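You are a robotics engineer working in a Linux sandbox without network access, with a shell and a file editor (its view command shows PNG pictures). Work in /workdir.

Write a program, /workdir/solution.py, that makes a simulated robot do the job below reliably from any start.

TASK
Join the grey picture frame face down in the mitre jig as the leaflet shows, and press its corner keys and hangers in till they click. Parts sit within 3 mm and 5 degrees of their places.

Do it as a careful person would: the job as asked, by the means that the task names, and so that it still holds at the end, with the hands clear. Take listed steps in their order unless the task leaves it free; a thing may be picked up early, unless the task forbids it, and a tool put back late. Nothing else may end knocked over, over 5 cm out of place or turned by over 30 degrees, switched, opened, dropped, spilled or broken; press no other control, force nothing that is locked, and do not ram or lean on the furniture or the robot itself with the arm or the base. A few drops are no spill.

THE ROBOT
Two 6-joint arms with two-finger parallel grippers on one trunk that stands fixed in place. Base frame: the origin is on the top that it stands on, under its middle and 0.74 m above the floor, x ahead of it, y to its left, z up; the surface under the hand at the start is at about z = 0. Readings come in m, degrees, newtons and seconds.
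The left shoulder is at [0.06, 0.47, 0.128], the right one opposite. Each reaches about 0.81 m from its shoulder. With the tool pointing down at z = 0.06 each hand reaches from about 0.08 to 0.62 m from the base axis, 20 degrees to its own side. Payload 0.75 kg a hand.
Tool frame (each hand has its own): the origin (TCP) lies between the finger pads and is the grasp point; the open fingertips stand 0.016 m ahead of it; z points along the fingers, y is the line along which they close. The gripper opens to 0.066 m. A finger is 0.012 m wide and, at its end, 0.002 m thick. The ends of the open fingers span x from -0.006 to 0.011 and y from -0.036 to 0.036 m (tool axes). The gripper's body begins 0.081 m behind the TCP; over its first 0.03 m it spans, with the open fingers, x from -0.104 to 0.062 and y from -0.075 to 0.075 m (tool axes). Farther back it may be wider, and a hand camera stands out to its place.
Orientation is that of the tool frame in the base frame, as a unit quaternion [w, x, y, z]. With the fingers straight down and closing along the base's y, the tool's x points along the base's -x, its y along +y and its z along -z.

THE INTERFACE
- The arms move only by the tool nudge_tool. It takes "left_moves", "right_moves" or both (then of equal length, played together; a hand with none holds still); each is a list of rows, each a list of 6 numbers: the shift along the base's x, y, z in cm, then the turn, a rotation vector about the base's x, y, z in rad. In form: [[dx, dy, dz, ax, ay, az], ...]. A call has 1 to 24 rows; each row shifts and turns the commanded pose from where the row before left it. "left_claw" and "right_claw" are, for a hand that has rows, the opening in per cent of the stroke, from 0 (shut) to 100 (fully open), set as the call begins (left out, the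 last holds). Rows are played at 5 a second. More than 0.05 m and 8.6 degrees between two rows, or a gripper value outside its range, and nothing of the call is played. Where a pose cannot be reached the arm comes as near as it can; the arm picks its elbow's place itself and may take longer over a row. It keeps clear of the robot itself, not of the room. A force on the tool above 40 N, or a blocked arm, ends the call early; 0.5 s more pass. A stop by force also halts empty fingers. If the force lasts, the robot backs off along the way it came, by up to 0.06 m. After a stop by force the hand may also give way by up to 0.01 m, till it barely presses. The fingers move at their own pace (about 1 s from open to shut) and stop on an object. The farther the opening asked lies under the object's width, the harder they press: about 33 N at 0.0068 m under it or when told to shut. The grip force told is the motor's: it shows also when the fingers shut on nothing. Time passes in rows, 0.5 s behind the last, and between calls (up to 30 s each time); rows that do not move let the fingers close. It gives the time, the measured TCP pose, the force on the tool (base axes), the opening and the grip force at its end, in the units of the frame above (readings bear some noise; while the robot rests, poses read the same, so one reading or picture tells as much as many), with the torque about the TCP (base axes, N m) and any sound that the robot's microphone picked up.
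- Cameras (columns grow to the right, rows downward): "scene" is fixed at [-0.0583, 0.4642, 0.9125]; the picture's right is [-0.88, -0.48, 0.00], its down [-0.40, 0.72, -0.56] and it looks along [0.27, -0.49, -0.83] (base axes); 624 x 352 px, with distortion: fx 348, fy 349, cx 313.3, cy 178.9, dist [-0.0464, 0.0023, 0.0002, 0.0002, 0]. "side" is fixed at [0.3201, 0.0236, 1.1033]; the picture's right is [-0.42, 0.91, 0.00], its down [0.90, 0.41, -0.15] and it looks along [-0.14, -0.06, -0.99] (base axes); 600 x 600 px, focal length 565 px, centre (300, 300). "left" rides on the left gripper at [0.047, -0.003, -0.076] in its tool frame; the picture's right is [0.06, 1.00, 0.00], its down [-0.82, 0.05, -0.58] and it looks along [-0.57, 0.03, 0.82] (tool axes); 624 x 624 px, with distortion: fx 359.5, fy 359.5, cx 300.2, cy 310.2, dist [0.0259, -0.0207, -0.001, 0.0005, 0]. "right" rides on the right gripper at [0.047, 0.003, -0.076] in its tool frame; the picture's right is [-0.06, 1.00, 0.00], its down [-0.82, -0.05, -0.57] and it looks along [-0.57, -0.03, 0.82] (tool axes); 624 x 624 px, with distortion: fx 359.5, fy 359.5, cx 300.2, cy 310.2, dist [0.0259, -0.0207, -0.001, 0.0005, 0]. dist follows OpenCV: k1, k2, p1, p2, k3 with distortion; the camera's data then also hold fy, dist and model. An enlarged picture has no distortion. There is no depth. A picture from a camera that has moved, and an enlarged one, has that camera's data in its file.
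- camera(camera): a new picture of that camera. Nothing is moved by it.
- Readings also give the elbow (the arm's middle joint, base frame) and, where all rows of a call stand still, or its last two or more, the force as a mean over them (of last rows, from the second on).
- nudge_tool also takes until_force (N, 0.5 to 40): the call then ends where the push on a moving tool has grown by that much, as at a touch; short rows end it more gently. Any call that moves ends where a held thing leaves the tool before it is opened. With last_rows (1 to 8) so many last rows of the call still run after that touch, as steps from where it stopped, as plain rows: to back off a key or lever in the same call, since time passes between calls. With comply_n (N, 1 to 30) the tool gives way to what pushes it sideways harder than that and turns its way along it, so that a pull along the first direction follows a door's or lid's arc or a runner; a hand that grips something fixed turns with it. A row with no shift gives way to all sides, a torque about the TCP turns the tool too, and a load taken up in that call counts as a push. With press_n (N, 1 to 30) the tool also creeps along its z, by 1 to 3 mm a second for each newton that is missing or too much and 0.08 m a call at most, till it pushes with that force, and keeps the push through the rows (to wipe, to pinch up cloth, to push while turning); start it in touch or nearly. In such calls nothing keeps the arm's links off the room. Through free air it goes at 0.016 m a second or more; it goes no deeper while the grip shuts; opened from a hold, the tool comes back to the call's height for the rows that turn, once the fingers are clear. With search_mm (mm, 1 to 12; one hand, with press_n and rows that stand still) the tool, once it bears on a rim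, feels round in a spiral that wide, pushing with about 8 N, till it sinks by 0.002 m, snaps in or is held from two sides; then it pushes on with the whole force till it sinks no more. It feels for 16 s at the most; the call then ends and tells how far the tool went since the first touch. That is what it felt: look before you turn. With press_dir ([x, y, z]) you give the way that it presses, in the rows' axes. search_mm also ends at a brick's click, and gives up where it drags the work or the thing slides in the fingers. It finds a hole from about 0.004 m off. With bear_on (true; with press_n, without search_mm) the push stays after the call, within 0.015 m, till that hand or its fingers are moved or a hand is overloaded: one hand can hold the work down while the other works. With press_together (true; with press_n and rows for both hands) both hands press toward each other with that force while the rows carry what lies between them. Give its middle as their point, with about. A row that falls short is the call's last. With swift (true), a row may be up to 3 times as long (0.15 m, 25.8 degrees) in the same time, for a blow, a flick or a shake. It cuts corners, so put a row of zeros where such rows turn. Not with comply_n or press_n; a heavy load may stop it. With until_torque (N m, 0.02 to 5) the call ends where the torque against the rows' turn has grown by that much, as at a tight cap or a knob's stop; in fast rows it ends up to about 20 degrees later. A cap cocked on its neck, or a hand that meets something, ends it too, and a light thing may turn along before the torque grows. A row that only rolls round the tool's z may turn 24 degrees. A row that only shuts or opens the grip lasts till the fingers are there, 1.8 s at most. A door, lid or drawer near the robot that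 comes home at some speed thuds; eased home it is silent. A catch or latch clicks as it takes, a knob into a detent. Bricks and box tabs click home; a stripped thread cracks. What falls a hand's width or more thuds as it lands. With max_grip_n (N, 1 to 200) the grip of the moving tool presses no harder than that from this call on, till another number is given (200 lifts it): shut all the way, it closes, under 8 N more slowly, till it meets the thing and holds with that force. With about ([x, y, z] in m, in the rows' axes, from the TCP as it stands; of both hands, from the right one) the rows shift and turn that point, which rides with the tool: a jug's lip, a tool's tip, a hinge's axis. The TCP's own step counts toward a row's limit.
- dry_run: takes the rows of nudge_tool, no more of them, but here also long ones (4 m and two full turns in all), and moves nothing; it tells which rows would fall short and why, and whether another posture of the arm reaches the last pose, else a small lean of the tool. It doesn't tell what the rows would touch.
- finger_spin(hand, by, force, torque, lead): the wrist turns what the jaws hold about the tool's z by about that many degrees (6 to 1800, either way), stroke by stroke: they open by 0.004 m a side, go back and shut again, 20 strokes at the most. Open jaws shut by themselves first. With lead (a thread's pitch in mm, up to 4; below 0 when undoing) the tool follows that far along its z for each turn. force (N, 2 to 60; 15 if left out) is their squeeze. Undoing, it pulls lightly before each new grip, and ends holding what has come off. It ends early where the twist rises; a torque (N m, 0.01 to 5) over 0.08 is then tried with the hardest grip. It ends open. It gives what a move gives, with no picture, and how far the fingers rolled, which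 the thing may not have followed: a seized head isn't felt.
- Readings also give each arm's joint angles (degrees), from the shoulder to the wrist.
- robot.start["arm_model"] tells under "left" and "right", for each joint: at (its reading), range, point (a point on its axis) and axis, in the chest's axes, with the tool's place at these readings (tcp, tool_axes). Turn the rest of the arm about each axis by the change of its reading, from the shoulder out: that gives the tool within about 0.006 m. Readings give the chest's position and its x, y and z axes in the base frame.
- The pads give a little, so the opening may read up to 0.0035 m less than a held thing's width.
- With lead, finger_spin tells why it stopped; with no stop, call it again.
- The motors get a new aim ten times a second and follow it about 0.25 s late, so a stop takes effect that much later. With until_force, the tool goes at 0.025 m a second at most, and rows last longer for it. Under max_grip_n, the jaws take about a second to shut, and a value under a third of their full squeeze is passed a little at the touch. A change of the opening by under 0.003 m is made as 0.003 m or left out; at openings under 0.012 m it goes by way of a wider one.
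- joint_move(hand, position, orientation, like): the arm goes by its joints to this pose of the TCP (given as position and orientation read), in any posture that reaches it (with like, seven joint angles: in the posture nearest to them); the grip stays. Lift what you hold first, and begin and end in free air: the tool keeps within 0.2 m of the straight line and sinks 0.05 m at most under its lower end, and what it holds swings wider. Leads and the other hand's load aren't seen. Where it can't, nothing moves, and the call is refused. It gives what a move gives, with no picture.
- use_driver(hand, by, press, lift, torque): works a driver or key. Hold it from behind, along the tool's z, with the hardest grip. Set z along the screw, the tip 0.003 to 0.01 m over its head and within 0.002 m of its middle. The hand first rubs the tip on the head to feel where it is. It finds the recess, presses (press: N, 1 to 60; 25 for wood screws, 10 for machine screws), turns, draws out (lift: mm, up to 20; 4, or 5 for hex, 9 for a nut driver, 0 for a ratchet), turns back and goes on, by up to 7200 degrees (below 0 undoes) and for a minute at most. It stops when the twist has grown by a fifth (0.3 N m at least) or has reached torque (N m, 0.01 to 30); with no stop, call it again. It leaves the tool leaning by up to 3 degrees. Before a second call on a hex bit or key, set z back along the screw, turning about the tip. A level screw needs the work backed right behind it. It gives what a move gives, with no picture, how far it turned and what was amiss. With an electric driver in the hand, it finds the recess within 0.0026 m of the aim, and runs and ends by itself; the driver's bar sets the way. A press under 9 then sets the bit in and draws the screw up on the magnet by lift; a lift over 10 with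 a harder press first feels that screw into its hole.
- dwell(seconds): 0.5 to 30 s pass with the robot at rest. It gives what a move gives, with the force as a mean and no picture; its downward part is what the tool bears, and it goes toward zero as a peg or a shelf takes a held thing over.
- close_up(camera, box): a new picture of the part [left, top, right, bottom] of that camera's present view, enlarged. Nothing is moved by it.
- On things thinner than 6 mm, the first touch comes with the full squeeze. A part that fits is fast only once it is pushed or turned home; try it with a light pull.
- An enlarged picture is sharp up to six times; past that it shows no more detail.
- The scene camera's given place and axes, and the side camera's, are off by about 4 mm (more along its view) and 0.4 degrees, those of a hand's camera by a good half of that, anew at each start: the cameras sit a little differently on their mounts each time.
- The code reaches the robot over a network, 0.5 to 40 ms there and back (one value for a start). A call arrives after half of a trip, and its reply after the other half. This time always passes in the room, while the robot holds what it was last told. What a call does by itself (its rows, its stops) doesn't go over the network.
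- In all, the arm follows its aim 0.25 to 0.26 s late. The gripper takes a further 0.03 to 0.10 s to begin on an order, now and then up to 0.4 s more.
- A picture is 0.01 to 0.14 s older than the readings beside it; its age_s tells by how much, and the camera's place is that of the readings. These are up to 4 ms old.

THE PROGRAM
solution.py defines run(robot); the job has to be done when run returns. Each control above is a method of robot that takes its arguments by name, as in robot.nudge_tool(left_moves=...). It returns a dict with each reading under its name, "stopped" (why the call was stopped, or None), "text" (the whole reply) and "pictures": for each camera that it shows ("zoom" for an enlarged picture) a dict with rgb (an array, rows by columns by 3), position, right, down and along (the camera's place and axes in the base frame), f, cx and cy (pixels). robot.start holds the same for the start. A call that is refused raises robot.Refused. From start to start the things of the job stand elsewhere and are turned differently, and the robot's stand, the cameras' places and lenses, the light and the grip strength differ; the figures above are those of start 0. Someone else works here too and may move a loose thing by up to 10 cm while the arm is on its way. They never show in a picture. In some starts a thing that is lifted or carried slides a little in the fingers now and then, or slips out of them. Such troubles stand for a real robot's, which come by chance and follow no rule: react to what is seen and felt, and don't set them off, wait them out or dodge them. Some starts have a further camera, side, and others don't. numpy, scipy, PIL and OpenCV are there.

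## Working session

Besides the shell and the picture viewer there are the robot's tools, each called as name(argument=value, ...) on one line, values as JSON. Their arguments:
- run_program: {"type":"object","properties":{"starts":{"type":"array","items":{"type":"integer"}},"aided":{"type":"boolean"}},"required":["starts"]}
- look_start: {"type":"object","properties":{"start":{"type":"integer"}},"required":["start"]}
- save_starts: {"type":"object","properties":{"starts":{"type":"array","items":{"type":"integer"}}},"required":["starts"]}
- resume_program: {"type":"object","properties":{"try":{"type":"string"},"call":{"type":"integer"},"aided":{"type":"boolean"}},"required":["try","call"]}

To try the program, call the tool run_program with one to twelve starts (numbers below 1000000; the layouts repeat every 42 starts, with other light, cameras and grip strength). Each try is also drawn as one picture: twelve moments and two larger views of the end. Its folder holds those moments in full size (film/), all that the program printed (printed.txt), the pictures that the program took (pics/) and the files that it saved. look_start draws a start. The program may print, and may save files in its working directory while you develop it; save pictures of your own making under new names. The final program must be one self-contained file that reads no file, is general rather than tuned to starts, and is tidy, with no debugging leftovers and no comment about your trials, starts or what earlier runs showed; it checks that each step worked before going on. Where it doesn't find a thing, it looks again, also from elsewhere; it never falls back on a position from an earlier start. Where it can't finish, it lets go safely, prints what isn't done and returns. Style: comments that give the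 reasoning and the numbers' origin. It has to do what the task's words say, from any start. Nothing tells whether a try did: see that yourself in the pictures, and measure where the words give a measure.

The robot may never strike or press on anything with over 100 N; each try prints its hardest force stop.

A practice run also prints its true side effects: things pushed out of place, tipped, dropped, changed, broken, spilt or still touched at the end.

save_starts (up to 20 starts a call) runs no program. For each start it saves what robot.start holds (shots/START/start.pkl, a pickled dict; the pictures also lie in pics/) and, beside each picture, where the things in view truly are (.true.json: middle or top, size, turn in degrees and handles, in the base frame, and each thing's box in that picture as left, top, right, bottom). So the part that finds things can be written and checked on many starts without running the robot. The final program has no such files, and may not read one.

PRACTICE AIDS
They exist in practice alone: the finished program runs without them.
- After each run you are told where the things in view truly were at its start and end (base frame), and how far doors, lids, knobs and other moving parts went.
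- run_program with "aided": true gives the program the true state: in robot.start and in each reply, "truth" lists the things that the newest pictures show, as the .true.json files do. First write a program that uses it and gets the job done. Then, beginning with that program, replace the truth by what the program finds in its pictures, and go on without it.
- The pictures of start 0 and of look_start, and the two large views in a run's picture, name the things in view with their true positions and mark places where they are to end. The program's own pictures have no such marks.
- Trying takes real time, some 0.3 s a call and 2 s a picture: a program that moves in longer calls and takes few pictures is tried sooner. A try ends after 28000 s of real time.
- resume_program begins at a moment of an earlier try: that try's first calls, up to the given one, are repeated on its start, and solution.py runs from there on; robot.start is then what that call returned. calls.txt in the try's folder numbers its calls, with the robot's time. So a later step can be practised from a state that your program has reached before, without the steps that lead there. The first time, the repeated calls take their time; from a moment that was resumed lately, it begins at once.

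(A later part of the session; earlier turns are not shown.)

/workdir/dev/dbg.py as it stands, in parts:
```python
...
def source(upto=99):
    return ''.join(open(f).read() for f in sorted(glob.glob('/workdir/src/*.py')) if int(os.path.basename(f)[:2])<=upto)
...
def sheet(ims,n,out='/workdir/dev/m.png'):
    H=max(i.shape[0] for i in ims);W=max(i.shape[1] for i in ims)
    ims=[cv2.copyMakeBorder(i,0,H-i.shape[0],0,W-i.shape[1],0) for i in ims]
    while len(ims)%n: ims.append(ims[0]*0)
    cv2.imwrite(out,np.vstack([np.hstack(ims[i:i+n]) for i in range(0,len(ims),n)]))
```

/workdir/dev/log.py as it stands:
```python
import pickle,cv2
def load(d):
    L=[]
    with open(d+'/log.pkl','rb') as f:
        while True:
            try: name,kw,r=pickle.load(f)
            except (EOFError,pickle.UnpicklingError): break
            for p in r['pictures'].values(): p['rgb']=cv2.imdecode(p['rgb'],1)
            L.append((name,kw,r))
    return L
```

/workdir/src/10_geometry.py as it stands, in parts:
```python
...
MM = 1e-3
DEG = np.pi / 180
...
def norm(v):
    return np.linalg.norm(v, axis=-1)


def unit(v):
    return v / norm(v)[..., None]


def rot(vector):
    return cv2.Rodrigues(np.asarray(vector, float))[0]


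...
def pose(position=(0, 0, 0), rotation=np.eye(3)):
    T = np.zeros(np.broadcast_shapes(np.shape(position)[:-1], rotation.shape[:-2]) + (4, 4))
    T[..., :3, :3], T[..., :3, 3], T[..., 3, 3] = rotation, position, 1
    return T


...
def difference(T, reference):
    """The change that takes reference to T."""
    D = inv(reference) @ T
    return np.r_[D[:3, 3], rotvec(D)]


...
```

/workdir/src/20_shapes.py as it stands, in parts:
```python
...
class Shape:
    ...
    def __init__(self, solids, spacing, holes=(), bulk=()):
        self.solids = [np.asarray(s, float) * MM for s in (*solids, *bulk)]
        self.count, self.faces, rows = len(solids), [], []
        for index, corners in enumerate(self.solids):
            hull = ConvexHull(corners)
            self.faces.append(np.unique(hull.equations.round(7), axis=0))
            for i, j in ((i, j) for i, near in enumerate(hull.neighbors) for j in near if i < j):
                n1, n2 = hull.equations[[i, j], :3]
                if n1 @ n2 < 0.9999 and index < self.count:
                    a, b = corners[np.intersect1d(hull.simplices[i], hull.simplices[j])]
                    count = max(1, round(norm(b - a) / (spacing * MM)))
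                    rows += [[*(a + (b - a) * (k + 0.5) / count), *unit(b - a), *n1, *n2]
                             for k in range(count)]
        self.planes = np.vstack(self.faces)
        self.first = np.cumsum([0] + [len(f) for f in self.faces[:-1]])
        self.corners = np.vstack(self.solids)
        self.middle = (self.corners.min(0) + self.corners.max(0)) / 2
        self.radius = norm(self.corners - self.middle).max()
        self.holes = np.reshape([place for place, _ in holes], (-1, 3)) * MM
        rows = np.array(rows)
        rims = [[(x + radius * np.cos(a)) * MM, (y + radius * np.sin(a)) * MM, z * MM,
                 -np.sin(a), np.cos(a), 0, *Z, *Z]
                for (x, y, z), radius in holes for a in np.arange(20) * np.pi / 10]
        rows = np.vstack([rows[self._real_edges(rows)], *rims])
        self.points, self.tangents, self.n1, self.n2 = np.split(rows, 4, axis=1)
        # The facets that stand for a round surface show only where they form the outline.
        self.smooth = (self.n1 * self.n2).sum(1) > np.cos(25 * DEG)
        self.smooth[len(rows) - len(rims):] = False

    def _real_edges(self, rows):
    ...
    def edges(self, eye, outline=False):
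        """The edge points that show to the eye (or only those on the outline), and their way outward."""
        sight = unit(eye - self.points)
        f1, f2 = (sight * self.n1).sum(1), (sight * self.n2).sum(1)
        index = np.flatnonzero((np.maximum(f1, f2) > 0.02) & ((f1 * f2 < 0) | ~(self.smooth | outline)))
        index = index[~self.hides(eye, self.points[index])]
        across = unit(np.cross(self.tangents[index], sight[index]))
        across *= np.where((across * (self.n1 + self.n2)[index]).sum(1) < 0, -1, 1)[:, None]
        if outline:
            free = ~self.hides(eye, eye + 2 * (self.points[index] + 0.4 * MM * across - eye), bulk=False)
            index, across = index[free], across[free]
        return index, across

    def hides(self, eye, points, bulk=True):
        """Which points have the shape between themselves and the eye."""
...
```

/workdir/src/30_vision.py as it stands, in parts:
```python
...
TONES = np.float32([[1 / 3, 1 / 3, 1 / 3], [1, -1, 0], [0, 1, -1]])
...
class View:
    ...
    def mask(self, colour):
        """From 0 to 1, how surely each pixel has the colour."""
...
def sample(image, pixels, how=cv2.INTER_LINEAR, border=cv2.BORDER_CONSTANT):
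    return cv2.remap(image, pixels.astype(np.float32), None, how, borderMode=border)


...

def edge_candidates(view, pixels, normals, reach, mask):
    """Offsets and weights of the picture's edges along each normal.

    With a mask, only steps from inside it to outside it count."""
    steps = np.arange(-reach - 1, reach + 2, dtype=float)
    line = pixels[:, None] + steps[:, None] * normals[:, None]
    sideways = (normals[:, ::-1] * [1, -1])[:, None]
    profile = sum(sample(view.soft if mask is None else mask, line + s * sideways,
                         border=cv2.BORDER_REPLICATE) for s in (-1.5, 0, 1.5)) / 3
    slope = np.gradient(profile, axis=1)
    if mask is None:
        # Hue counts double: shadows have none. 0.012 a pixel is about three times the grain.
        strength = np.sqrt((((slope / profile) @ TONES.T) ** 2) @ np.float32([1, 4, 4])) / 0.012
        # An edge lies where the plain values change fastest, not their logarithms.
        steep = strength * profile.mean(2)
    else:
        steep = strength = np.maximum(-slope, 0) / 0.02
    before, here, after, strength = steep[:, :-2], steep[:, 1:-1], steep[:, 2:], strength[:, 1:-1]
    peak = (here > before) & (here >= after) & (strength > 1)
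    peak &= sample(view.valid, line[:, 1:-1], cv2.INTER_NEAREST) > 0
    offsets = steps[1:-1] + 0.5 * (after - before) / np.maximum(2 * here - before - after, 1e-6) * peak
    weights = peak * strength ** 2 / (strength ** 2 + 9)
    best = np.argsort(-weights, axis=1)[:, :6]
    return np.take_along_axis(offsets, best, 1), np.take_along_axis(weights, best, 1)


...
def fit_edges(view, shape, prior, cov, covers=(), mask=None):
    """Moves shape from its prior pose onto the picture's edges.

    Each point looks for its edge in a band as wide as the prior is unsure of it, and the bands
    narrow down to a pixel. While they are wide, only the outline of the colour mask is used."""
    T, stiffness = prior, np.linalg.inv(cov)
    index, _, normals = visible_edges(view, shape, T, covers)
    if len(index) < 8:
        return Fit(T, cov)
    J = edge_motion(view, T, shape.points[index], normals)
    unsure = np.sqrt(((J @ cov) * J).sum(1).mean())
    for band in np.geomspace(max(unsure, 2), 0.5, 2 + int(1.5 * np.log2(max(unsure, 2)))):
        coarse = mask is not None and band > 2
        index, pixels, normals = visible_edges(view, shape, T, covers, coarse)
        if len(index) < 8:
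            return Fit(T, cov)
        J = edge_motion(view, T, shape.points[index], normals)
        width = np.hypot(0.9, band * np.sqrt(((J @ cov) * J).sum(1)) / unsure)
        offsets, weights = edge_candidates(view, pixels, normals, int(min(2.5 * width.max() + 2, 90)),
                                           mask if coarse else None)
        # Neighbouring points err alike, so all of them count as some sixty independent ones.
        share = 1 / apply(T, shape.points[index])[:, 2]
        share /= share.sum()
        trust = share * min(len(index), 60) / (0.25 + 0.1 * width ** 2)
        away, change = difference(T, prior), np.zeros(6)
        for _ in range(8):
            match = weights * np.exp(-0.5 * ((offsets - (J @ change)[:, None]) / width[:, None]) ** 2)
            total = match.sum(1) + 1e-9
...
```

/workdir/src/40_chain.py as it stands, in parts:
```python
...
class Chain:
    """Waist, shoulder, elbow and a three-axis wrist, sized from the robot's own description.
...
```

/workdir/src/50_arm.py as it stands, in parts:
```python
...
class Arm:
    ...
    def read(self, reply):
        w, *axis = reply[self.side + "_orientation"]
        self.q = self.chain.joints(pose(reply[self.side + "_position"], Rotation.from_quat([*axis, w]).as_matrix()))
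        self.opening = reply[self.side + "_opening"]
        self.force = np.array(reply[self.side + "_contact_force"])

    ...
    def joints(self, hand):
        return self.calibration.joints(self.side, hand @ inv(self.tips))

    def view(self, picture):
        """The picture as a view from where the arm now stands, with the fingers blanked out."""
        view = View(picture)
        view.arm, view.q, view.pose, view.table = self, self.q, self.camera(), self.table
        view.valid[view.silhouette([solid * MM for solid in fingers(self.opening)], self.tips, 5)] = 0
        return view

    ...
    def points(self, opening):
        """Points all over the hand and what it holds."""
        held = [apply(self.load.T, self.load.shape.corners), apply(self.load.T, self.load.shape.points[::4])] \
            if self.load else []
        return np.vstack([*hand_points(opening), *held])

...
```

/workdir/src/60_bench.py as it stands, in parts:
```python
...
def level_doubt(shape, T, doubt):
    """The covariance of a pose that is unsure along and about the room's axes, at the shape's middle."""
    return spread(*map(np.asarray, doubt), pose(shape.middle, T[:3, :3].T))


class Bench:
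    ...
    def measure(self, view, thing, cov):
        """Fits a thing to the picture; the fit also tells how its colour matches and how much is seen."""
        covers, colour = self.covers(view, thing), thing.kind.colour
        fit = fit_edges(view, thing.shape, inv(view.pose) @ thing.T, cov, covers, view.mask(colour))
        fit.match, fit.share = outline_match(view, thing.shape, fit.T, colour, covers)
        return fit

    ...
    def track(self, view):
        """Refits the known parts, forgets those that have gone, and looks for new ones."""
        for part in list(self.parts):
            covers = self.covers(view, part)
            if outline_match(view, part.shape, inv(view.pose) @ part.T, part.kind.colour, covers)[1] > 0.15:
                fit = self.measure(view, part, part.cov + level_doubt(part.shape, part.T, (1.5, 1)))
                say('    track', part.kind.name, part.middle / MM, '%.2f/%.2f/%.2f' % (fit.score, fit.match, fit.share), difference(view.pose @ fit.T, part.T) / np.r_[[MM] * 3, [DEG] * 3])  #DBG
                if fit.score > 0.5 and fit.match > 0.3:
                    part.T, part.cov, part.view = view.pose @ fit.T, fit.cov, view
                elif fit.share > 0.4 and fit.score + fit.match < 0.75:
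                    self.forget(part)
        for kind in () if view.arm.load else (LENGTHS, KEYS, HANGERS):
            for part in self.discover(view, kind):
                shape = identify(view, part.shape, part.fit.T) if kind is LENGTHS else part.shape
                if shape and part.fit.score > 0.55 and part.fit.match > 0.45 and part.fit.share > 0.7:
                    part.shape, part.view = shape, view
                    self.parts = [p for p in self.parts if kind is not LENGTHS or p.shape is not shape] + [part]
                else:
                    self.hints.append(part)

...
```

run_program(starts=[0,1,3], aided=true)

```text
start 0: the program ran to its end; ended at 205 s after 149 calls; force stops 0; side effects: jn far is still touched; picture: runs/013_start0/film.png
truly, at the start (base frame, m): plain long moulding middle [0.298, 0.246, 0.016], turned -4.0 degrees; plain short moulding middle [0.306, 0.365, 0.016], turned -4.0 degrees; drilled long moulding middle [0.302, 0.306, 0.016], turned -4.0 degrees; drilled short moulding middle [0.293, 0.186, 0.016], turned -4.0 degrees; corner key middle [0.242, -0.395, 0.015], turned 167.0 degrees; corner key middle [0.445, -0.232, 0.009], turned -101.0 degrees; corner key middle [0.3, -0.234, 0.017], turned 79.0 degrees; corner key middle [0.407, -0.399, 0.012], turned 143.0 degrees; bridge hanger middle [0.109, -0.221, 0.005], turned -110.0 degrees; bridge hanger middle [0.324, -0.394, 0.011], turned 27.0 degrees; mitre jig middle [0.29, -0.03, 0.014], turned -90.0 degrees; lantern plinth middle [0.577, -0.508, 0.012], turned -77.0 degrees; fittings board middle [0.31, -0.31, 0.009], turned -90.0 degrees; joining leaflet middle [0.585, -0.044, 0.133], turned -90.0 degrees; moulding board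 middle [0.3, 0.276, 0.003], turned -94.0 degrees
truly, at the end (base frame, m): plain long moulding middle [0.298, 0.246, 0.016], turned -4.0 degrees; plain short moulding middle [0.306, 0.365, 0.016], turned -4.0 degrees; drilled long moulding middle [0.277, 0.492, 0.222], turned -1.0 degrees; drilled short moulding middle [0.293, 0.186, 0.016], turned -4.0 degrees; corner key middle [0.242, -0.395, 0.015], turned 167.0 degrees; corner key middle [0.445, -0.232, 0.009], turned -101.0 degrees; corner key middle [0.3, -0.234, 0.017], turned 79.0 degrees; corner key middle [0.407, -0.399, 0.012], turned 143.0 degrees; bridge hanger middle [0.109, -0.221, 0.005], turned -110.0 degrees; bridge hanger middle [0.324, -0.394, 0.011], turned 27.0 degrees; fittings board middle [0.31, -0.31, 0.009], turned -90.0 degrees; moulding board middle [0.3, 0.276, 0.003], turned -94.0 degrees; lantern plinth middle [0.577, -0.508, 0.012], turned -77.0 degrees
Trying again: the drilled long moulding does not go down in the jig
Trying again: the drilled long moulding does not go down in the jig
Trying again: the drilled long moulding does not go down in the jig
Trying again: the drilled long moulding does not go down in the jig
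Trying again: the drilled long moulding does not go down in the jig
Trying again: the drilled long moulding does not go down in the jig
left: ['drilled long moulding', 'plain long moulding', 'drilled short moulding', 'plain short moulding', 'near right corner key', 'far right corner key', 'far left corner key', 'near left corner key', 'far hanger', 'left hanger']

start 1: the program ran to its end; ended at 171 s after 121 calls; force stops 0; side effects: jn far is still touched; picture: runs/013_start1/film.png
truly, at the start (base frame, m): plain long moulding middle [0.315, 0.367, 0.016], turned 6.0 degrees; plain short moulding middle [0.361, 0.503, 0.016], turned -159.0 degrees; drilled long moulding middle [0.309, 0.427, 0.016], turned 6.0 degrees; drilled short moulding middle [0.321, 0.307, 0.016], turned 6.0 degrees; corner key middle [0.27, -0.334, 0.009], turned 106.0 degrees; corner key middle [0.181, -0.123, 0.012], turned -108.0 degrees; corner key middle [0.255, -0.227, 0.017], turned 180.0 degrees; corner key middle [0.36, -0.331, 0.009], turned 140.0 degrees; bridge hanger middle [0.349, -0.21, 0.011], turned 103.0 degrees; bridge hanger middle [0.427, -0.314, 0.007], turned 83.0 degrees; fittings board middle [0.31, -0.21, 0.009], turned -90.0 degrees; mitre jig middle [0.29, 0.07, 0.014], turned -90.0 degrees; moulding board middle [0.312, 0.397, 0.003], turned -84.0 degrees; joining leaflet middle [0.563, 0.024, 0.133], turned -87.0 degrees; lantern plinth middle [0.564, -0.382, 0.012], turned -64.0 degrees
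truly, at the end (base frame, m): plain long moulding middle [0.315, 0.367, 0.016], turned 6.0 degrees; plain short moulding middle [0.361, 0.503, 0.016], turned -159.0 degrees; drilled long moulding middle [0.275, 0.499, 0.22], turned 0.0 degrees; drilled short moulding middle [0.321, 0.307, 0.016], turned 6.0 degrees; corner key middle [0.27, -0.334, 0.009], turned 106.0 degrees; corner key middle [0.181, -0.123, 0.012], turned -108.0 degrees; corner key middle [0.255, -0.227, 0.017], turned 180.0 degrees; corner key middle [0.36, -0.331, 0.009], turned 140.0 degrees; bridge hanger middle [0.349, -0.21, 0.011], turned 103.0 degrees; bridge hanger middle [0.427, -0.314, 0.007], turned 83.0 degrees; moulding board middle [0.312, 0.397, 0.003], turned -84.0 degrees; fittings board middle [0.31, -0.21, 0.009], turned -90.0 degrees; lantern plinth middle [0.564, -0.382, 0.012], turned -64.0 degrees
Trying again: the drilled long moulding does not go down in the jig
Trying again: the drilled long moulding does not go down in the jig
Trying again: the drilled long moulding does not go down in the jig
Trying again: the drilled long moulding does not go down in the jig
Trying again: the drilled long moulding does not go down in the jig
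Trying again: the drilled long moulding does not go down in the jig
left: ['drilled long moulding', 'plain long moulding', 'drilled short moulding', 'plain short moulding', 'near right corner key', 'far right corner key', 'far left corner key', 'near left corner key', 'far hanger', 'left hanger']

start 3: the program ran to its end; ended at 217 s after 142 calls; force stops 0; side effects: jn far is still touched; picture: runs/013_start3/film.png
truly, at the start (base frame, m): plain long moulding middle [0.411, 0.206, 0.016], turned -172.0 degrees; plain short moulding middle [0.344, 0.361, 0.016], turned 16.0 degrees; drilled long moulding middle [0.289, 0.27, 0.016], turned 11.0 degrees; drilled short moulding middle [0.366, 0.14, 0.016], turned 6.0 degrees; corner key middle [0.202, -0.342, 0.017], turned 157.0 degrees; corner key middle [0.252, -0.448, 0.015], turned -130.0 degrees; corner key middle [0.317, -0.293, 0.017], turned 24.0 degrees; corner key middle [0.432, -0.291, 0.009], turned -161.0 degrees; bridge hanger middle [0.353, -0.425, 0.011], turned -104.0 degrees; bridge hanger middle [0.41, -0.36, 0.011], turned -71.0 degrees; mitre jig middle [0.29, -0.08, 0.014], turned -90.0 degrees; fittings board middle [0.304, -0.372, 0.009], turned -84.0 degrees; joining leaflet middle [0.575, -0.08, 0.133], turned -90.0 degrees; moulding board middle [0.295, 0.24, 0.003], turned -79.0 degrees; lantern plinth middle [0.54, -0.531, 0.012], turned -62.0 degrees
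truly, at the end (base frame, m): plain long moulding middle [0.411, 0.206, 0.016], turned -172.0 degrees; plain short moulding middle [0.344, 0.361, 0.016], turned 16.0 degrees; drilled long moulding middle [0.273, -0.496, 0.219], turned -180.0 degrees; drilled short moulding middle [0.366, 0.14, 0.016], turned 6.0 degrees; corner key middle [0.202, -0.342, 0.017], turned 157.0 degrees; corner key middle [0.252, -0.448, 0.015], turned -130.0 degrees; corner key middle [0.317, -0.293, 0.017], turned 24.0 degrees; corner key middle [0.432, -0.291, 0.009], turned -161.0 degrees; bridge hanger middle [0.353, -0.425, 0.011], turned -104.0 degrees; bridge hanger middle [0.41, -0.36, 0.011], turned -71.0 degrees; fittings board middle [0.304, -0.372, 0.009], turned -84.0 degrees; lantern plinth middle [0.54, -0.531, 0.012], turned -62.0 degrees; moulding board middle [0.295, 0.24, 0.003], turned -79.0 degrees
Trying again: the moulding is not where it was
Trying again: the drilled long moulding does not go down in the jig
Trying again: the drilled long moulding does not go down in the jig
Trying again: the drilled long moulding does not go down in the jig
Trying again: the drilled long moulding does not go down in the jig
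Trying again: the drilled long moulding does not go down in the jig
left: ['drilled long moulding', 'plain long moulding', 'drilled short moulding', 'plain short moulding', 'near right corner key', 'far right corner key', 'far left corner key', 'near left corner key', 'far hanger', 'left hanger']
```

```bash
cd /workdir; awk '/== stage/{n++} n==1' runs/013_start0/say.txt | grep -v 'track\|landmark' | cut -c1-190 | head -70
```

```text
== stage #18 t=28 wall 51 ['drilled long moulding']
  pick moulding [295.1 309.9  15.5] cost 0.8 0 6 0
    picture #21 left tips [299.3 308.8  50.6]
      truth  drilled long moulding [302.0 306.0  16.0] -4.0 0 err [-5.6  0.1  0.0] dyaw 0.7 tilt 1.7
  pick moulding [294.0 308.4  16.0] cost -0.2 0 6 0
      settle 0 [ 0.3 -2.4 20.2  3.4  0.2  1.5] [-0.2  0.8 -0.5 -0.2 -0.3 -0.2] 0.0 [-4.0  3.6  3.7]
      settle 1 [-1.9 -1.5 -1.8  0.9 -0.4  0.2] [ 0.2  0.6  0.5 -0.2 -0.3  0.2] 1.8 [ 1.4 -2.0  6.0]
      settle 2 [-0.2 -1.3 -1.3 -0.0 -0.1 -0.1] [-0.0 -1.0  0.3 -0.2 -0.3 -0.1] 2.1 [10.1 -5.9 -3.5]
    picture #24 left tips [294.4 309.4  29.0]
      truth  drilled long moulding [302.0 306.0  16.0] -4.0 0 err [-6.0  0.1  0.9] dyaw 0.8 tilt 0.6
      truth  plain short moulding [306.0 365.0  16.0] -4.0 0 err [-3.5  1.5 -0.1] dyaw 1.3 tilt 2.0
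      settle 0 [-3.2 -1.4 14.7  1.2 -0.3  0.1] [-0.0 -1.0  0.3 -0.2 -0.3 -0.1] 0.0 [10.1 -5.9 -3.5]
      settle 1 [-0.2 -1.2 -1.8  0.1 -0.4  0.1] [-0.0  0.6  0.4 -0.1 -0.3  0.0] 0.1 [ 1.6 -1.7  5.0]
      settle 2 [-0.1 -0.4  0.4 -0.1 -0.5  0.1] [-0.2  0.7 -0.5  0.1  0.2 -0.2] 0.9 [-8.8  5.8 -1.0]
  gripped 27.3
    load 0.79 242 [ 1.1  0.2 -0.8 -0.1 -0.0  0.0]
    picture #30 left tips [292.9 308.3  38.9]
      truth  plain long moulding [298.0 246.0  16.0] -4.0 0 err [-3.7 -0.1  0.4] dyaw 1.0 tilt 1.2
      truth  plain short moulding [306.0 365.0  16.0] -4.0 0 err [-2.9  1.1  0.5] dyaw 0.9 tilt 1.4
      truth LOAD drilled long moulding [301.0 306.0  41.0] -4.0 0 err [-4.6  0.0  0.2] dyaw 0.9 tilt 0.4
  to drilled long moulding [363.9 -27.0  34.0] [ 0.0  0.0 90.8] left 0.0 13
    load 0.57 246 [ 3.9 -0.0  0.1  0.1  0.8  0.0]
    picture #32 left tips [365.4 -32.1  47.3]
      truth LOAD drilled long moulding [367.0 -34.0  48.0] 90.0 2 err [0.1 5.0 1.7] dyaw 0.8 tilt 0.7
      settle 0 [ 0.3  1.2 -2.7 -0.5  0.5 -0.0] [-0.2  1.0 -0.5 -0.2 -0.3 -0.2] 0.0 [-11.7  18.6  -1.2]
      settle 1 [-1.0  0.4  4.0 -0.7  0.9 -0.2] [-0.2  0.7  0.4 -0.2 -0.3  0.2] 0.9 [ 2.7 -5.2  4.8]
      settle 2 [ 0.2  0.7 -3.2 -0.8  0.9  0.4] [-0.2  0.6  0.4 -0.1 -0.3 -0.0] 2.3 [-12.6  18.7  -3.0]
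      settle 3 [ 1.0  0.2 -0.4 -0.4  1.2  0.4] [-0.0  0.4  0.5 -0.2 -0.3 -0.2] 3.0 [ 3.9 -4.7  4.2]
      settle 4 [ 0.4  0.9  0.1 -0.6  0.8 -0.0] [ 0.1  0.5  0.1 -0.2  0.2 -0.2] 3.0 [ 2.1 -4.0  4.1]
    load 0.56 246 [-0.2  0.0 -0.1  0.0  0.1  0.0]
    picture #37 left tips [364.8 -32.1  44.3]
      truth LOAD drilled long moulding [367.0 -34.0  45.0] 90.0 2 err [-0.5  4.9  1.7] dyaw 0.8 tilt 1.0
      settle 0 [ 0.3  0.6 -6.7 -0.7  0.8  0.0] [ 0.1  0.5  0.1 -0.2  0.2 -0.2] 0.0 [ 2.1 -4.0  4.1]
      settle 1 [-1.8  0.4  5.2 -0.6  0.7  0.3] [-0.0  0.4 -0.3 -0.1  0.3 -0.2] 0.2 [ 6.0 -8.4  3.9]
      settle 2 [-2.2 -0.3  5.4 -0.6  1.0  0.3] [-0.2  0.5 -0.5  0.2  0.3 -0.2] 5.9 [-6.4  9.7 -3.1]
      settle 3 [ 1.5  0.2 -2.8 -0.4  0.7 -0.2] [-0.1  0.4  0.3  0.0 -0.3  0.2] 5.9 [-9.7 14.4 -4.8]
      settle 4 [ 0.9  0.9 -1.3 -0.1  0.8  0.3] [-0.1  0.4  0.5  0.2 -0.3  0.0] 4.2 [ 6.6 -8.1  2.4]
      settle 0 [ 0.8  0.9 -9.3 -0.1  0.8  0.3] [-0.1  0.4  0.5  0.2 -0.3  0.0] 0.0 [ 6.6 -8.1  2.4]
      settle 1 [ 0.2  0.1 -1.5 -0.0  0.6 -0.2] [-0.0  0.4  0.5 -0.2 -0.3  0.2] 1.2 [ 7.0 -9.1  4.7]
      settle 2 [-0.2 -0.5  2.0 -0.0  0.4 -0.2] [-0.0  0.5 -0.1 -0.1  0.3  0.2] 1.2 [ 10.3 -16.8   6.7]
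      settle 0 [-0.3 -0.5 -6.5 -0.0  0.4 -0.2] [-0.0  0.5 -0.1 -0.1  0.3  0.2] 0.0 [ 10.3 -16.8   6.7]
      settle 1 [-0.3 -0.5 -6.1  0.5 -0.4 -0.0] [-0.0  1.2  0.3 -0.1 -0.3  0.2] 0.7 [ 7.1 -8.1 13.6]
      settle 2 [-0.3 -0.4 -5.9  0.7 -0.5  0.0] [-0.0  1.3  0.5 -0.2 -0.3  0.2] 5.5 [ 2.3 -1.0 16.0]
      settle 3 [ 0.1 -0.1 -5.5  1.2 -1.6 -0.2] [-0.0  1.3 -0.0 -0.0  0.1  0.2] 13.5 [ 1.2  1.6 21.2]
    load 0.66 244 [-1.9  0.1  0.4 -0.5  1.9  0.1]
    picture #48 left tips [363.7 -31.3  26.7]
      truth LOAD drilled long moulding [366.0 -34.0  29.0] 90.0 3 err [-0.6  3.5  0.2] dyaw 1.1 tilt 3.9
  laid [1.7 5.2 3.9]
TROUBLE the drilled long moulding does not go down in the jig
```

```bash
cd /workdir; cat > dev/v.py <<'E'
import sys,glob,cv2
from dbg import sheet
d='/workdir/runs/'+sys.argv[1]; F=sorted(glob.glob(d+'/v/*.jpg')); sel=[]
for a in sys.argv[2:]:
    if '-' in a: lo,hi=map(int,a.split('-')); sel+=[f for f in F if lo<=int(f[-12:-8])<=hi]
    else: sel+=[f for f in F if int(f[-12:-8])==int(a)]
ims=[cv2.imread(f) for f in sel][:12]; n=len(ims); cols=1 if n==1 else 2 if n in(2,4) else 3 if n<=6 else 4
s=min(1,1500/(cols*936)); sheet([cv2.resize(i,None,fx=s,fy=s,interpolation=cv2.INTER_AREA) for i in ims],cols)
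E
ls runs/013_start0/v | head -20; cat dev/plan.txt | cut -c1-250 | grep -c .;  grep -i 'stuck\|none' dev/plan.txt | cut -c1-300
```

```text
0018_000.jpg
0018_001.jpg
0018_002.jpg
0018_003.jpg
0018_004.jpg
0018_005.jpg
0018_006.jpg
0018_007.jpg
0021_008.jpg
0024_009.jpg
0030_010.jpg
0032_011.jpg
0037_012.jpg
0048_013.jpg
0052_014.jpg
0056_015.jpg
0064_016.jpg
0068_017.jpg
0074_018.jpg
0084_019.jpg
38
```

```bash
cd /workdir/dev; python v.py 013_start0 21 24 30 32 37 48; grep -B3 -A0 'picture #\(21\|24\|30\|32\|37\|48\) ' ../runs/013_start0/say.txt | head -0; awk '/== stage/{n++} n<=1' ../runs/013_start0/say.txt | grep 'landmark\|picture' | tail -30 | cut -c1-120
```

```text
    picture #18 left tips [269.4 502.8 203.0]
    picture #18 left tips [269.4 502.8 203.0]
    picture #18 right tips [ 336.7 -367.5  237.7]
    picture #18 right tips [ 336.7 -367.5  237.7]
    picture #18 right tips [ 336.7 -367.5  237.7]
    picture #18 right tips [ 336.7 -367.5  237.7]
    landmark jig 0.00 0 [0.0 0.0 0.0 0.0 0.0 0.0]
    landmark board 0.91 56 [-4.7  2.1 -0.9  0.1  0.4  0.0]
    landmark board 0.00 0 [0.0 0.0 0.0 0.0 0.0 0.0]
    picture #21 left tips [299.3 308.8  50.6]
    landmark jig 0.00 0 [0.0 0.0 0.0 0.0 0.0 0.0]
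    landmark board 0.91 46 [-0.8  0.7  1.0 -0.0 -0.2  0.0]
    landmark board 0.00 0 [0.0 0.0 0.0 0.0 0.0 0.0]
    picture #24 left tips [294.4 309.4  29.0]
    landmark jig 0.00 0 [0.0 0.0 0.0 0.0 0.0 0.0]
    landmark board 0.93 33 [ 0.1  0.2  0.1  0.0 -0.1  0.0]
    landmark board 0.00 0 [0.0 0.0 0.0 0.0 0.0 0.0]
    picture #30 left tips [292.9 308.3  38.9]
    landmark jig 0.73 131 [-1.8  3.7 -1.8  1.1  0.1  0.0]
    landmark board 0.75 44 [-0.4  0.1 -0.6  0.1 -0.2  0.1]
    landmark board 0.00 0 [0.0 0.0 0.0 0.0 0.0 0.0]
    picture #32 left tips [365.4 -32.1  47.3]
    landmark jig 0.73 130 [ 0.4 -0.4  0.4  0.1 -0.0  0.0]
    landmark board 0.73 44 [-0.0  0.1 -0.3  0.1 -0.0  0.0]
    landmark board 0.00 0 [0.0 0.0 0.0 0.0 0.0 0.0]
    picture #37 left tips [364.8 -32.1  44.3]
    landmark jig 0.84 214 [ 0.1 -0.7  0.9 -0.1 -0.0  0.1]
    landmark board 0.71 45 [ 0.0  0.2 -0.1  0.1  0.2 -0.0]
    landmark board 0.00 0 [0.0 0.0 0.0 0.0 0.0 0.0]
    picture #48 left tips [363.7 -31.3  26.7]
```

View /workdir/dev/m.png

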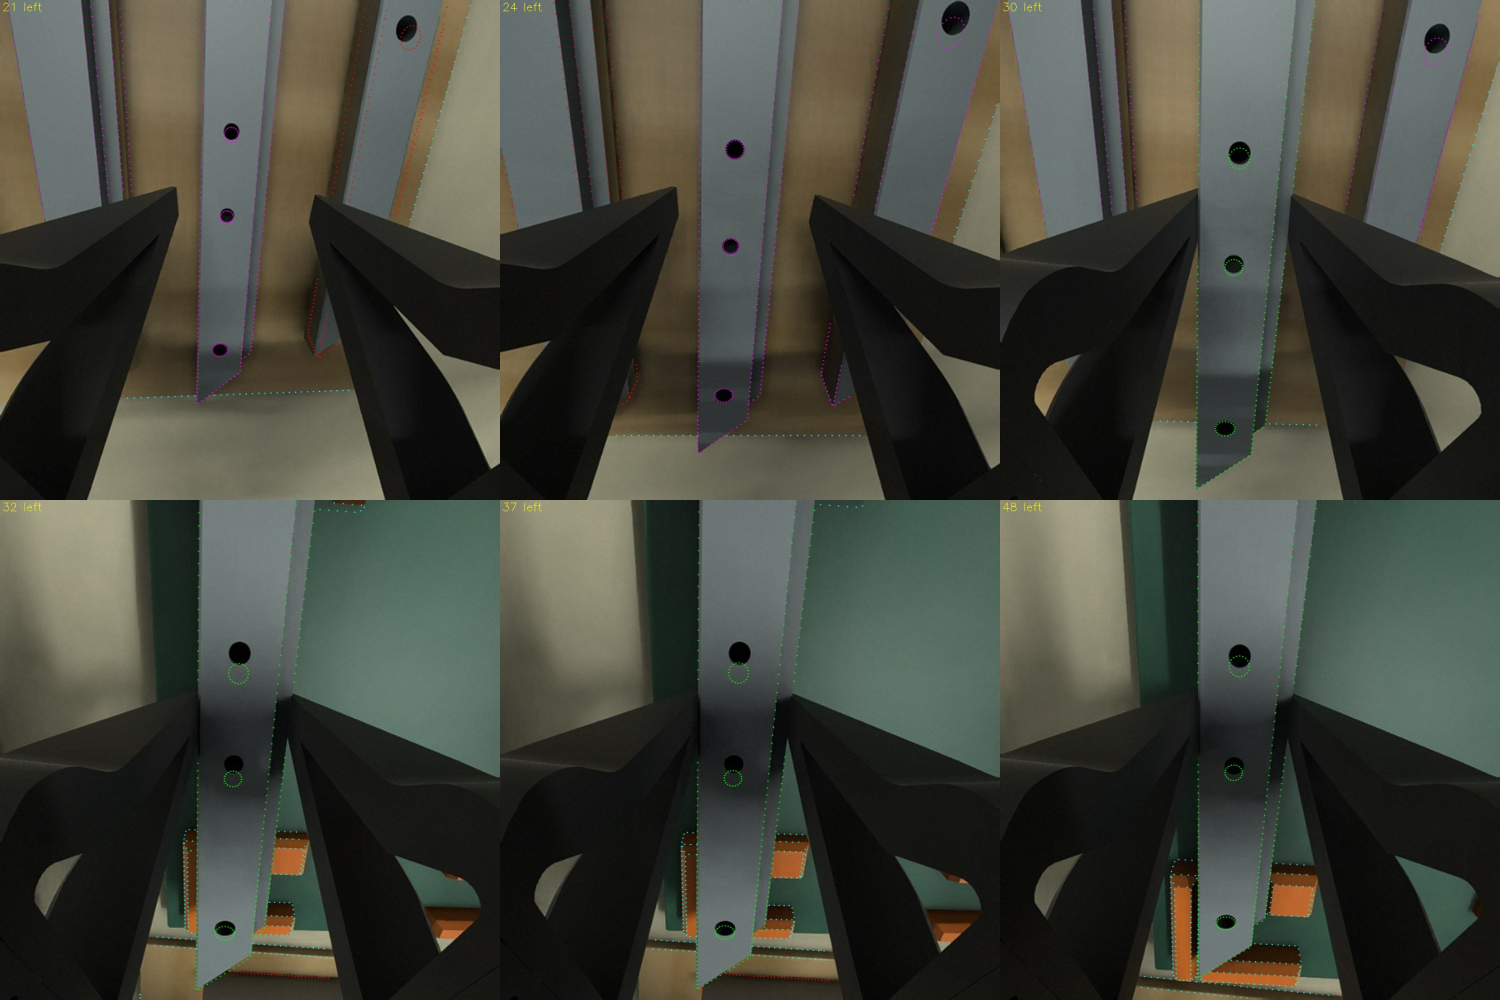

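```bash
cd /workdir; python - <<'E'
p='/workdir/src/20_shapes.py'; s=open(p).read()
s=s.replace('''        rims = [[(x + radius * np.cos(a)) * MM, (y + radius * np.sin(a)) * MM, z * MM,
                 -np.sin(a), np.cos(a), 0, *Z, *Z]''','''        rims = [[(x + radius * np.cos(a)) * MM, (y + radius * np.sin(a)) * MM, z * MM,
                 -np.sin(a), np.cos(a), 0, *Z, -np.cos(a), -np.sin(a), 0]''')
s=s.replace('''        self.smooth[len(rows) - len(rims):] = False
''','''        self.rim = np.arange(len(rows)) >= len(rows) - len(rims)
''')
s=s.replace('''        """The edge points that show to the eye (or only those on the outline), and their way outward."""
        sight = unit(eye - self.points)
        f1, f2 = (sight * self.n1).sum(1), (sight * self.n2).sum(1)
        index = np.flatnonzero((np.maximum(f1, f2) > 0.02) & ((f1 * f2 < 0) | ~(self.smooth | outline)))
        index = index[~self.hides(eye, self.points[index])]
        across = unit(np.cross(self.tangents[index], sight[index]))
        across *= np.where((across * (self.n1 + self.n2)[index]).sum(1) < 0, -1, 1)[:, None]
        if outline:
            free = ~self.hides(eye, eye + 2 * (self.points[index] + 0.4 * MM * across - eye), bulk=False)
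''','''        """The edge points that show to the eye (or only the outline and the holes), and their way outward."""
        sight = unit(eye - self.points)
        f1, f2 = (sight * self.n1).sum(1), (sight * self.n2).sum(1)
        plain = (np.maximum(f1, f2) > 0.02) & ((f1 * f2 < 0) | ~(self.smooth | outline))
        index = np.flatnonzero(np.where(self.rim, f1 > 0.1, plain))
        index = index[~self.hides(eye, self.points[index])]
        across = unit(np.cross(self.tangents[index], sight[index]))
        across *= np.where((across * (self.n1 * ~self.rim[:, None] + self.n2)[index]).sum(1) < 0, -1, 1)[:, None]
        if outline:
            beside = self.points[index] + 0.4 * MM * across
            free = self.rim[index] | ~self.hides(eye, eye + 2 * (beside - eye), bulk=False)
''')
open(p,'w').write(s)
p='/workdir/src/30_vision.py'; s=open(p).read()
a=s.index('def edge_candidates'); b=s.index('    before, here, after')
s=s[:a]+'''def edge_candidates(view, pixels, normals, rim, reach, mask):
    """Offsets and weights of the picture's edges along each normal.

    On a hole's rim only steps into the dark count; elsewhere, with a mask, only steps out of it."""
    steps = np.arange(-reach - 1, reach + 2, dtype=float)
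    line = pixels[:, None] + steps[:, None] * normals[:, None]
    sideways = (normals[:, ::-1] * [1, -1])[:, None]

    def along(image):
        return sum(sample(image, line + s * sideways, border=cv2.BORDER_REPLICATE) for s in (-1.5, 0, 1.5)) / 3
    profile = along(view.soft)
    change = (np.gradient(profile, axis=1) / profile) @ TONES.T
    # Hue counts double: shadows have none. 0.012 a pixel is about three times the grain.
    strength = np.sqrt(change ** 2 @ np.float32([1, 4, 4])) / 0.012
    strength[rim] = np.maximum(-change[rim, :, 0], 0) / 0.03
    # An edge lies where the plain values change fastest, not their logarithms.
    steep = strength * profile.mean(2)
    if mask is not None:
        steep[~rim] = strength[~rim] = np.maximum(-np.gradient(along(mask), axis=1), 0)[~rim] / 0.02
'''+s[b:]
s=s.replace('''edge_candidates(view, pixels, normals, int(min(2.5 * width.max() + 2, 90)),
                                           mask if coarse else None)''','''edge_candidates(view, pixels, normals, shape.rim[index],
                                           int(min(2.5 * width.max() + 2, 90)), mask if coarse else None)''')
s=s.replace("only the outline of the colour mask is used.","only the holes and the colour mask's outline are used.")
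open(p,'w').write(s)
p='/workdir/src/55_search.py'; s=open(p).read()
s=s.replace('''    if len(index) < 8:
        return 0.0, 0.0
    inside, outside = (sample(view.mask(colour), (pixels + step * normals)[:, None]) for step in (-2.5, 3))
    return (inside - outside).mean(),''','''    outer = ~shape.rim[index]
    if outer.sum() < 8:
        return 0.0, 0.0
    inside, outside = (sample(view.mask(colour), (pixels + step * normals)[outer, None]) for step in (-2.5, 3))
    return (inside - outside).mean(),''')
open(p,'w').write(s)
p='/workdir/src/60_bench.py'; s=open(p).read()
s=s.replace('''                fit = self.measure(view, part, part.cov + level_doubt(part.shape, part.T, (1.5, 1)))
''','''                # The arms' errors differ the more, the farther apart two pictures are taken.
                way = difference(view.pose, part.view.pose)
                doubt = min(1 + 15 * norm(way[:3]) + 3 * norm(way[3:]), 4)
                fit = self.measure(view, part, part.cov + level_doubt(part.shape, part.T, (doubt, 0.5 * doubt)))
''')
open(p,'w').write(s)
E
cat > dev/t_lead.py <<'E'
from dbg import *
import log,sys
exec(source(40)); np.set_printoptions(precision=2,suppress=True,linewidth=190,floatmode='fixed',sign=' ')
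def trace(d,h):
    L=log.load('/workdir/runs/'+d); ch=Chain(L[0][2],h)
    def tool(r): q=r[h+'_orientation']; return pose(r[h+'_position'],Rotation.from_quat([*q[1:],q[0]]).as_matrix())
    C=tool(L[0][2]); out=[]
    for n,(name,kw,r) in enumerate(L):
        if name=='nudge_tool' and h+'_moves' in kw:
            for row in kw[h+'_moves']: C=pose(C[:3,3]+np.array(row[:3])/100,rot(row[3:])@C[:3,:3])
            if r['stopped']: C=tool(r)
            out.append((n,ch.joints(C),ch.joints(tool(r)),np.array(r[h+'_mean force']),len(kw[h+'_moves']),tool(r)))
    return out,ch
if __name__=='__main__':
    T,ch=trace(sys.argv[1],sys.argv[2]); lo,hi=map(int,sys.argv[3:5])
    for a,b in zip(T,T[1:]):
        if lo<=b[0]<=hi: print(b[0],b[4],'q',(b[2]/DEG)[[0,1,2,4]].round(),'dcmd',(b[1]-a[1])/DEG,'dq',(b[2]-a[2])/DEG,'lead',(b[1]-b[2])/DEG)
E
cd dev; python t_lead.py 013_start0 left 19 47
```

```text
Traceback (most recent call last):
  File "/workdir/dev/t_lead.py", line 15, in <module>
    T,ch=trace(sys.argv[1],sys.argv[2]); lo,hi=map(int,sys.argv[3:5])
         ~~~~~^^^^^^^^^^^^^^^^^^^^^^^^^
  File "/workdir/dev/t_lead.py", line 12, in trace
    out.append((n,ch.joints(C),ch.joints(tool(r)),np.array(r[h+'_mean force']),len(kw[h+'_moves']),tool(r)))
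                                                           ~^^^^^^^^^^^^^^^^^
KeyError: 'left_mean force'
```

```bash
cd /workdir/dev; sed -i "s/h+'_mean force'/h+'_contact_force'/" t_lead.py; python t_lead.py 013_start0 left 19 47
```

```text
20 11 q [-32.00   7.00 116.00  69.00] dcmd [-40.63  36.66  -4.71  -2.75 -15.23 -36.70] dq [-41.20  33.73  -1.61  -1.95 -17.11 -37.23] lead [-0.68  2.49 -1.14  0.61 -0.37 -0.81]
22 4 q [-31.00   8.00 120.00  64.00] dcmd [ 1.59  0.62  4.59 -2.84 -5.53  4.24] dq [ 1.05  0.86  3.70 -2.46 -4.99  3.54] lead [-0.14  2.25 -0.26  0.23 -0.91 -0.11]
23 4 q [-31.00   8.00 120.00  64.00] dcmd [ 0.32 -1.86  0.06 -0.60 -0.61  0.69] dq [ 0.53 -0.16  0.13 -0.64 -0.58  1.00] lead [-0.35  0.55 -0.33  0.26 -0.94 -0.42]
25 4 q [-30.00   9.00 121.00  60.00] dcmd [ 0.56  3.25  1.78 -1.09 -3.66  1.50] dq [ 0.58  1.62  1.80 -1.17 -3.72  1.42] lead [-0.36  2.19 -0.36  0.34 -0.88 -0.35]
26 4 q [-30.00   9.00 121.00  61.00] dcmd [-0.25 -0.02 -1.29  0.00  0.97 -0.29] dq [ 0.02 -0.07 -0.40 -0.15  0.53  0.06] lead [-0.64  2.24 -1.25  0.49 -0.44 -0.70]
27 2 q [-30.00   9.00 121.00  61.00] dcmd [ 0.00  0.00  0.00  0.00  0.00  0.00] dq [-0.00  0.03 -0.09  0.00  0.06 -0.01] lead [-0.64  2.21 -1.16  0.48 -0.50 -0.69]
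28 2 q [-30.00   9.00 121.00  61.00] dcmd [ 0.00  0.00  0.00  0.00  0.00  0.00] dq [-0.01  0.01 -0.04  0.00  0.03 -0.01] lead [-0.63  2.21 -1.12  0.48 -0.53 -0.68]
29 5 q [-30.00   6.00 119.00  65.00] dcmd [-0.00 -4.79 -1.58  0.39  4.73 -0.61] dq [-0.04 -3.04 -1.57  0.09  4.63 -0.54] lead [-0.60  0.46 -1.14  0.78 -0.42 -0.75]
31 17 q [-57.00  42.00  59.00  65.00] dcmd [ -25.08   36.04  -59.59   -3.82   -1.42 -119.13] dq [ -26.32   35.92  -60.58   -0.89   -0.25 -121.42] lead [ 0.65  0.58 -0.16 -2.14 -1.59  1.54]
33 4 q [-57.00  42.00  59.00  65.00] dcmd [-0.09 -0.01  1.48 -0.01 -0.47  0.56] dq [-0.00  0.32  0.65 -0.01 -0.51 -0.07] lead [ 0.56  0.25  0.67 -2.14 -1.54  2.17]
34 4 q [-57.00  42.00  58.00  66.00] dcmd [-0.08  0.01 -1.58  0.01  1.19  0.06] dq [ 0.03  0.10 -1.56 -0.13  1.58  0.37] lead [ 0.46  0.16  0.65 -2.00 -1.93  1.87]
35 4 q [-57.00  43.00  58.00  66.00] dcmd [-0.13 -0.02  0.76  0.45 -0.75 -0.50] dq [-0.28  0.19  0.14  0.56 -0.37 -0.32] lead [ 0.61 -0.04  1.28 -2.11 -2.31  1.69]
36 4 q [-57.00  43.00  58.00  65.00] dcmd [ 0.32 -0.00  0.14 -0.36 -0.00 -0.05] dq [ 0.21 -0.18  0.49 -0.37 -0.49 -0.04] lead [ 0.72  0.14  0.92 -2.10 -1.82  1.68]
38 4 q [-57.00  43.00  61.00  63.00] dcmd [ 0.01  0.03  1.67 -0.27 -2.01  0.87] dq [ 0.13  0.10  2.11 -0.22 -2.16  0.80] lead [ 0.60  0.07  0.47 -2.15 -1.67  1.76]
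39 4 q [-57.00  43.00  61.00  63.00] dcmd [-0.34 -0.02 -1.12  0.62  0.76 -0.68] dq [-0.12 -0.02  0.04  0.26  0.12 -0.21] lead [ 0.38  0.07 -0.69 -1.79 -1.03  1.29]
40 4 q [-57.00  43.00  59.00  64.00] dcmd [-0.09  0.01 -0.98  0.02  0.61 -0.46] dq [-0.19  0.11 -1.72  0.16  1.19 -0.90] lead [ 0.48 -0.02  0.05 -1.93 -1.61  1.73]
41 4 q [-57.00  43.00  59.00  64.00] dcmd [ 0.01 -0.01  0.71  0.30 -0.33  0.28] dq [ 0.02 -0.00  0.27  0.18 -0.30  0.48] lead [ 0.46 -0.03  0.50 -1.82 -1.64  1.53]
42 4 q [-57.00  43.00  61.00  62.00] dcmd [-0.00 -0.01  1.88 -0.58 -2.04  0.36] dq [-0.07 -0.06  1.65  0.02 -1.84 -0.29] lead [ 0.53  0.02  0.72 -2.42 -1.83  2.18]
43 4 q [-57.00  43.00  62.00  61.00] dcmd [ 0.00  0.00  0.30 -0.04 -0.35  0.25] dq [ 0.01 -0.07  0.85 -0.15 -0.91  0.16] lead [ 0.53  0.09  0.17 -2.30 -1.28  2.27]
44 4 q [-57.00  42.00  63.00  60.00] dcmd [ 0.00  0.00  1.90 -0.26 -2.48  0.54] dq [ 0.02 -0.73  1.58 -0.17 -1.77  0.48] lead [ 0.51  0.83  0.50 -2.39 -1.99  2.33]
45 4 q [-57.00  42.00  64.00  59.00] dcmd [ 0.00  0.00  1.50 -0.25 -1.84  0.35] dq [-0.01 -0.18  0.38  0.02 -0.44  0.10] lead [ 0.52  1.01  1.62 -2.66 -3.39  2.57]
46 4 q [-57.00  41.00  65.00  57.00] dcmd [-0.00  0.03  1.21 -0.15 -1.80  0.21] dq [ 0.02 -0.81  1.77 -0.22 -2.16  0.13] lead [ 0.50  1.85  1.06 -2.59 -3.03  2.65]
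47 4 q [-57.00  41.00  65.00  57.00] dcmd [ 0.00 -1.08 -0.66  0.13  1.48 -0.14] dq [-0.01 -0.01 -0.03  0.01  0.03 -0.02] lead [ 0.52  0.77  0.43 -2.47 -1.59  2.53]
```

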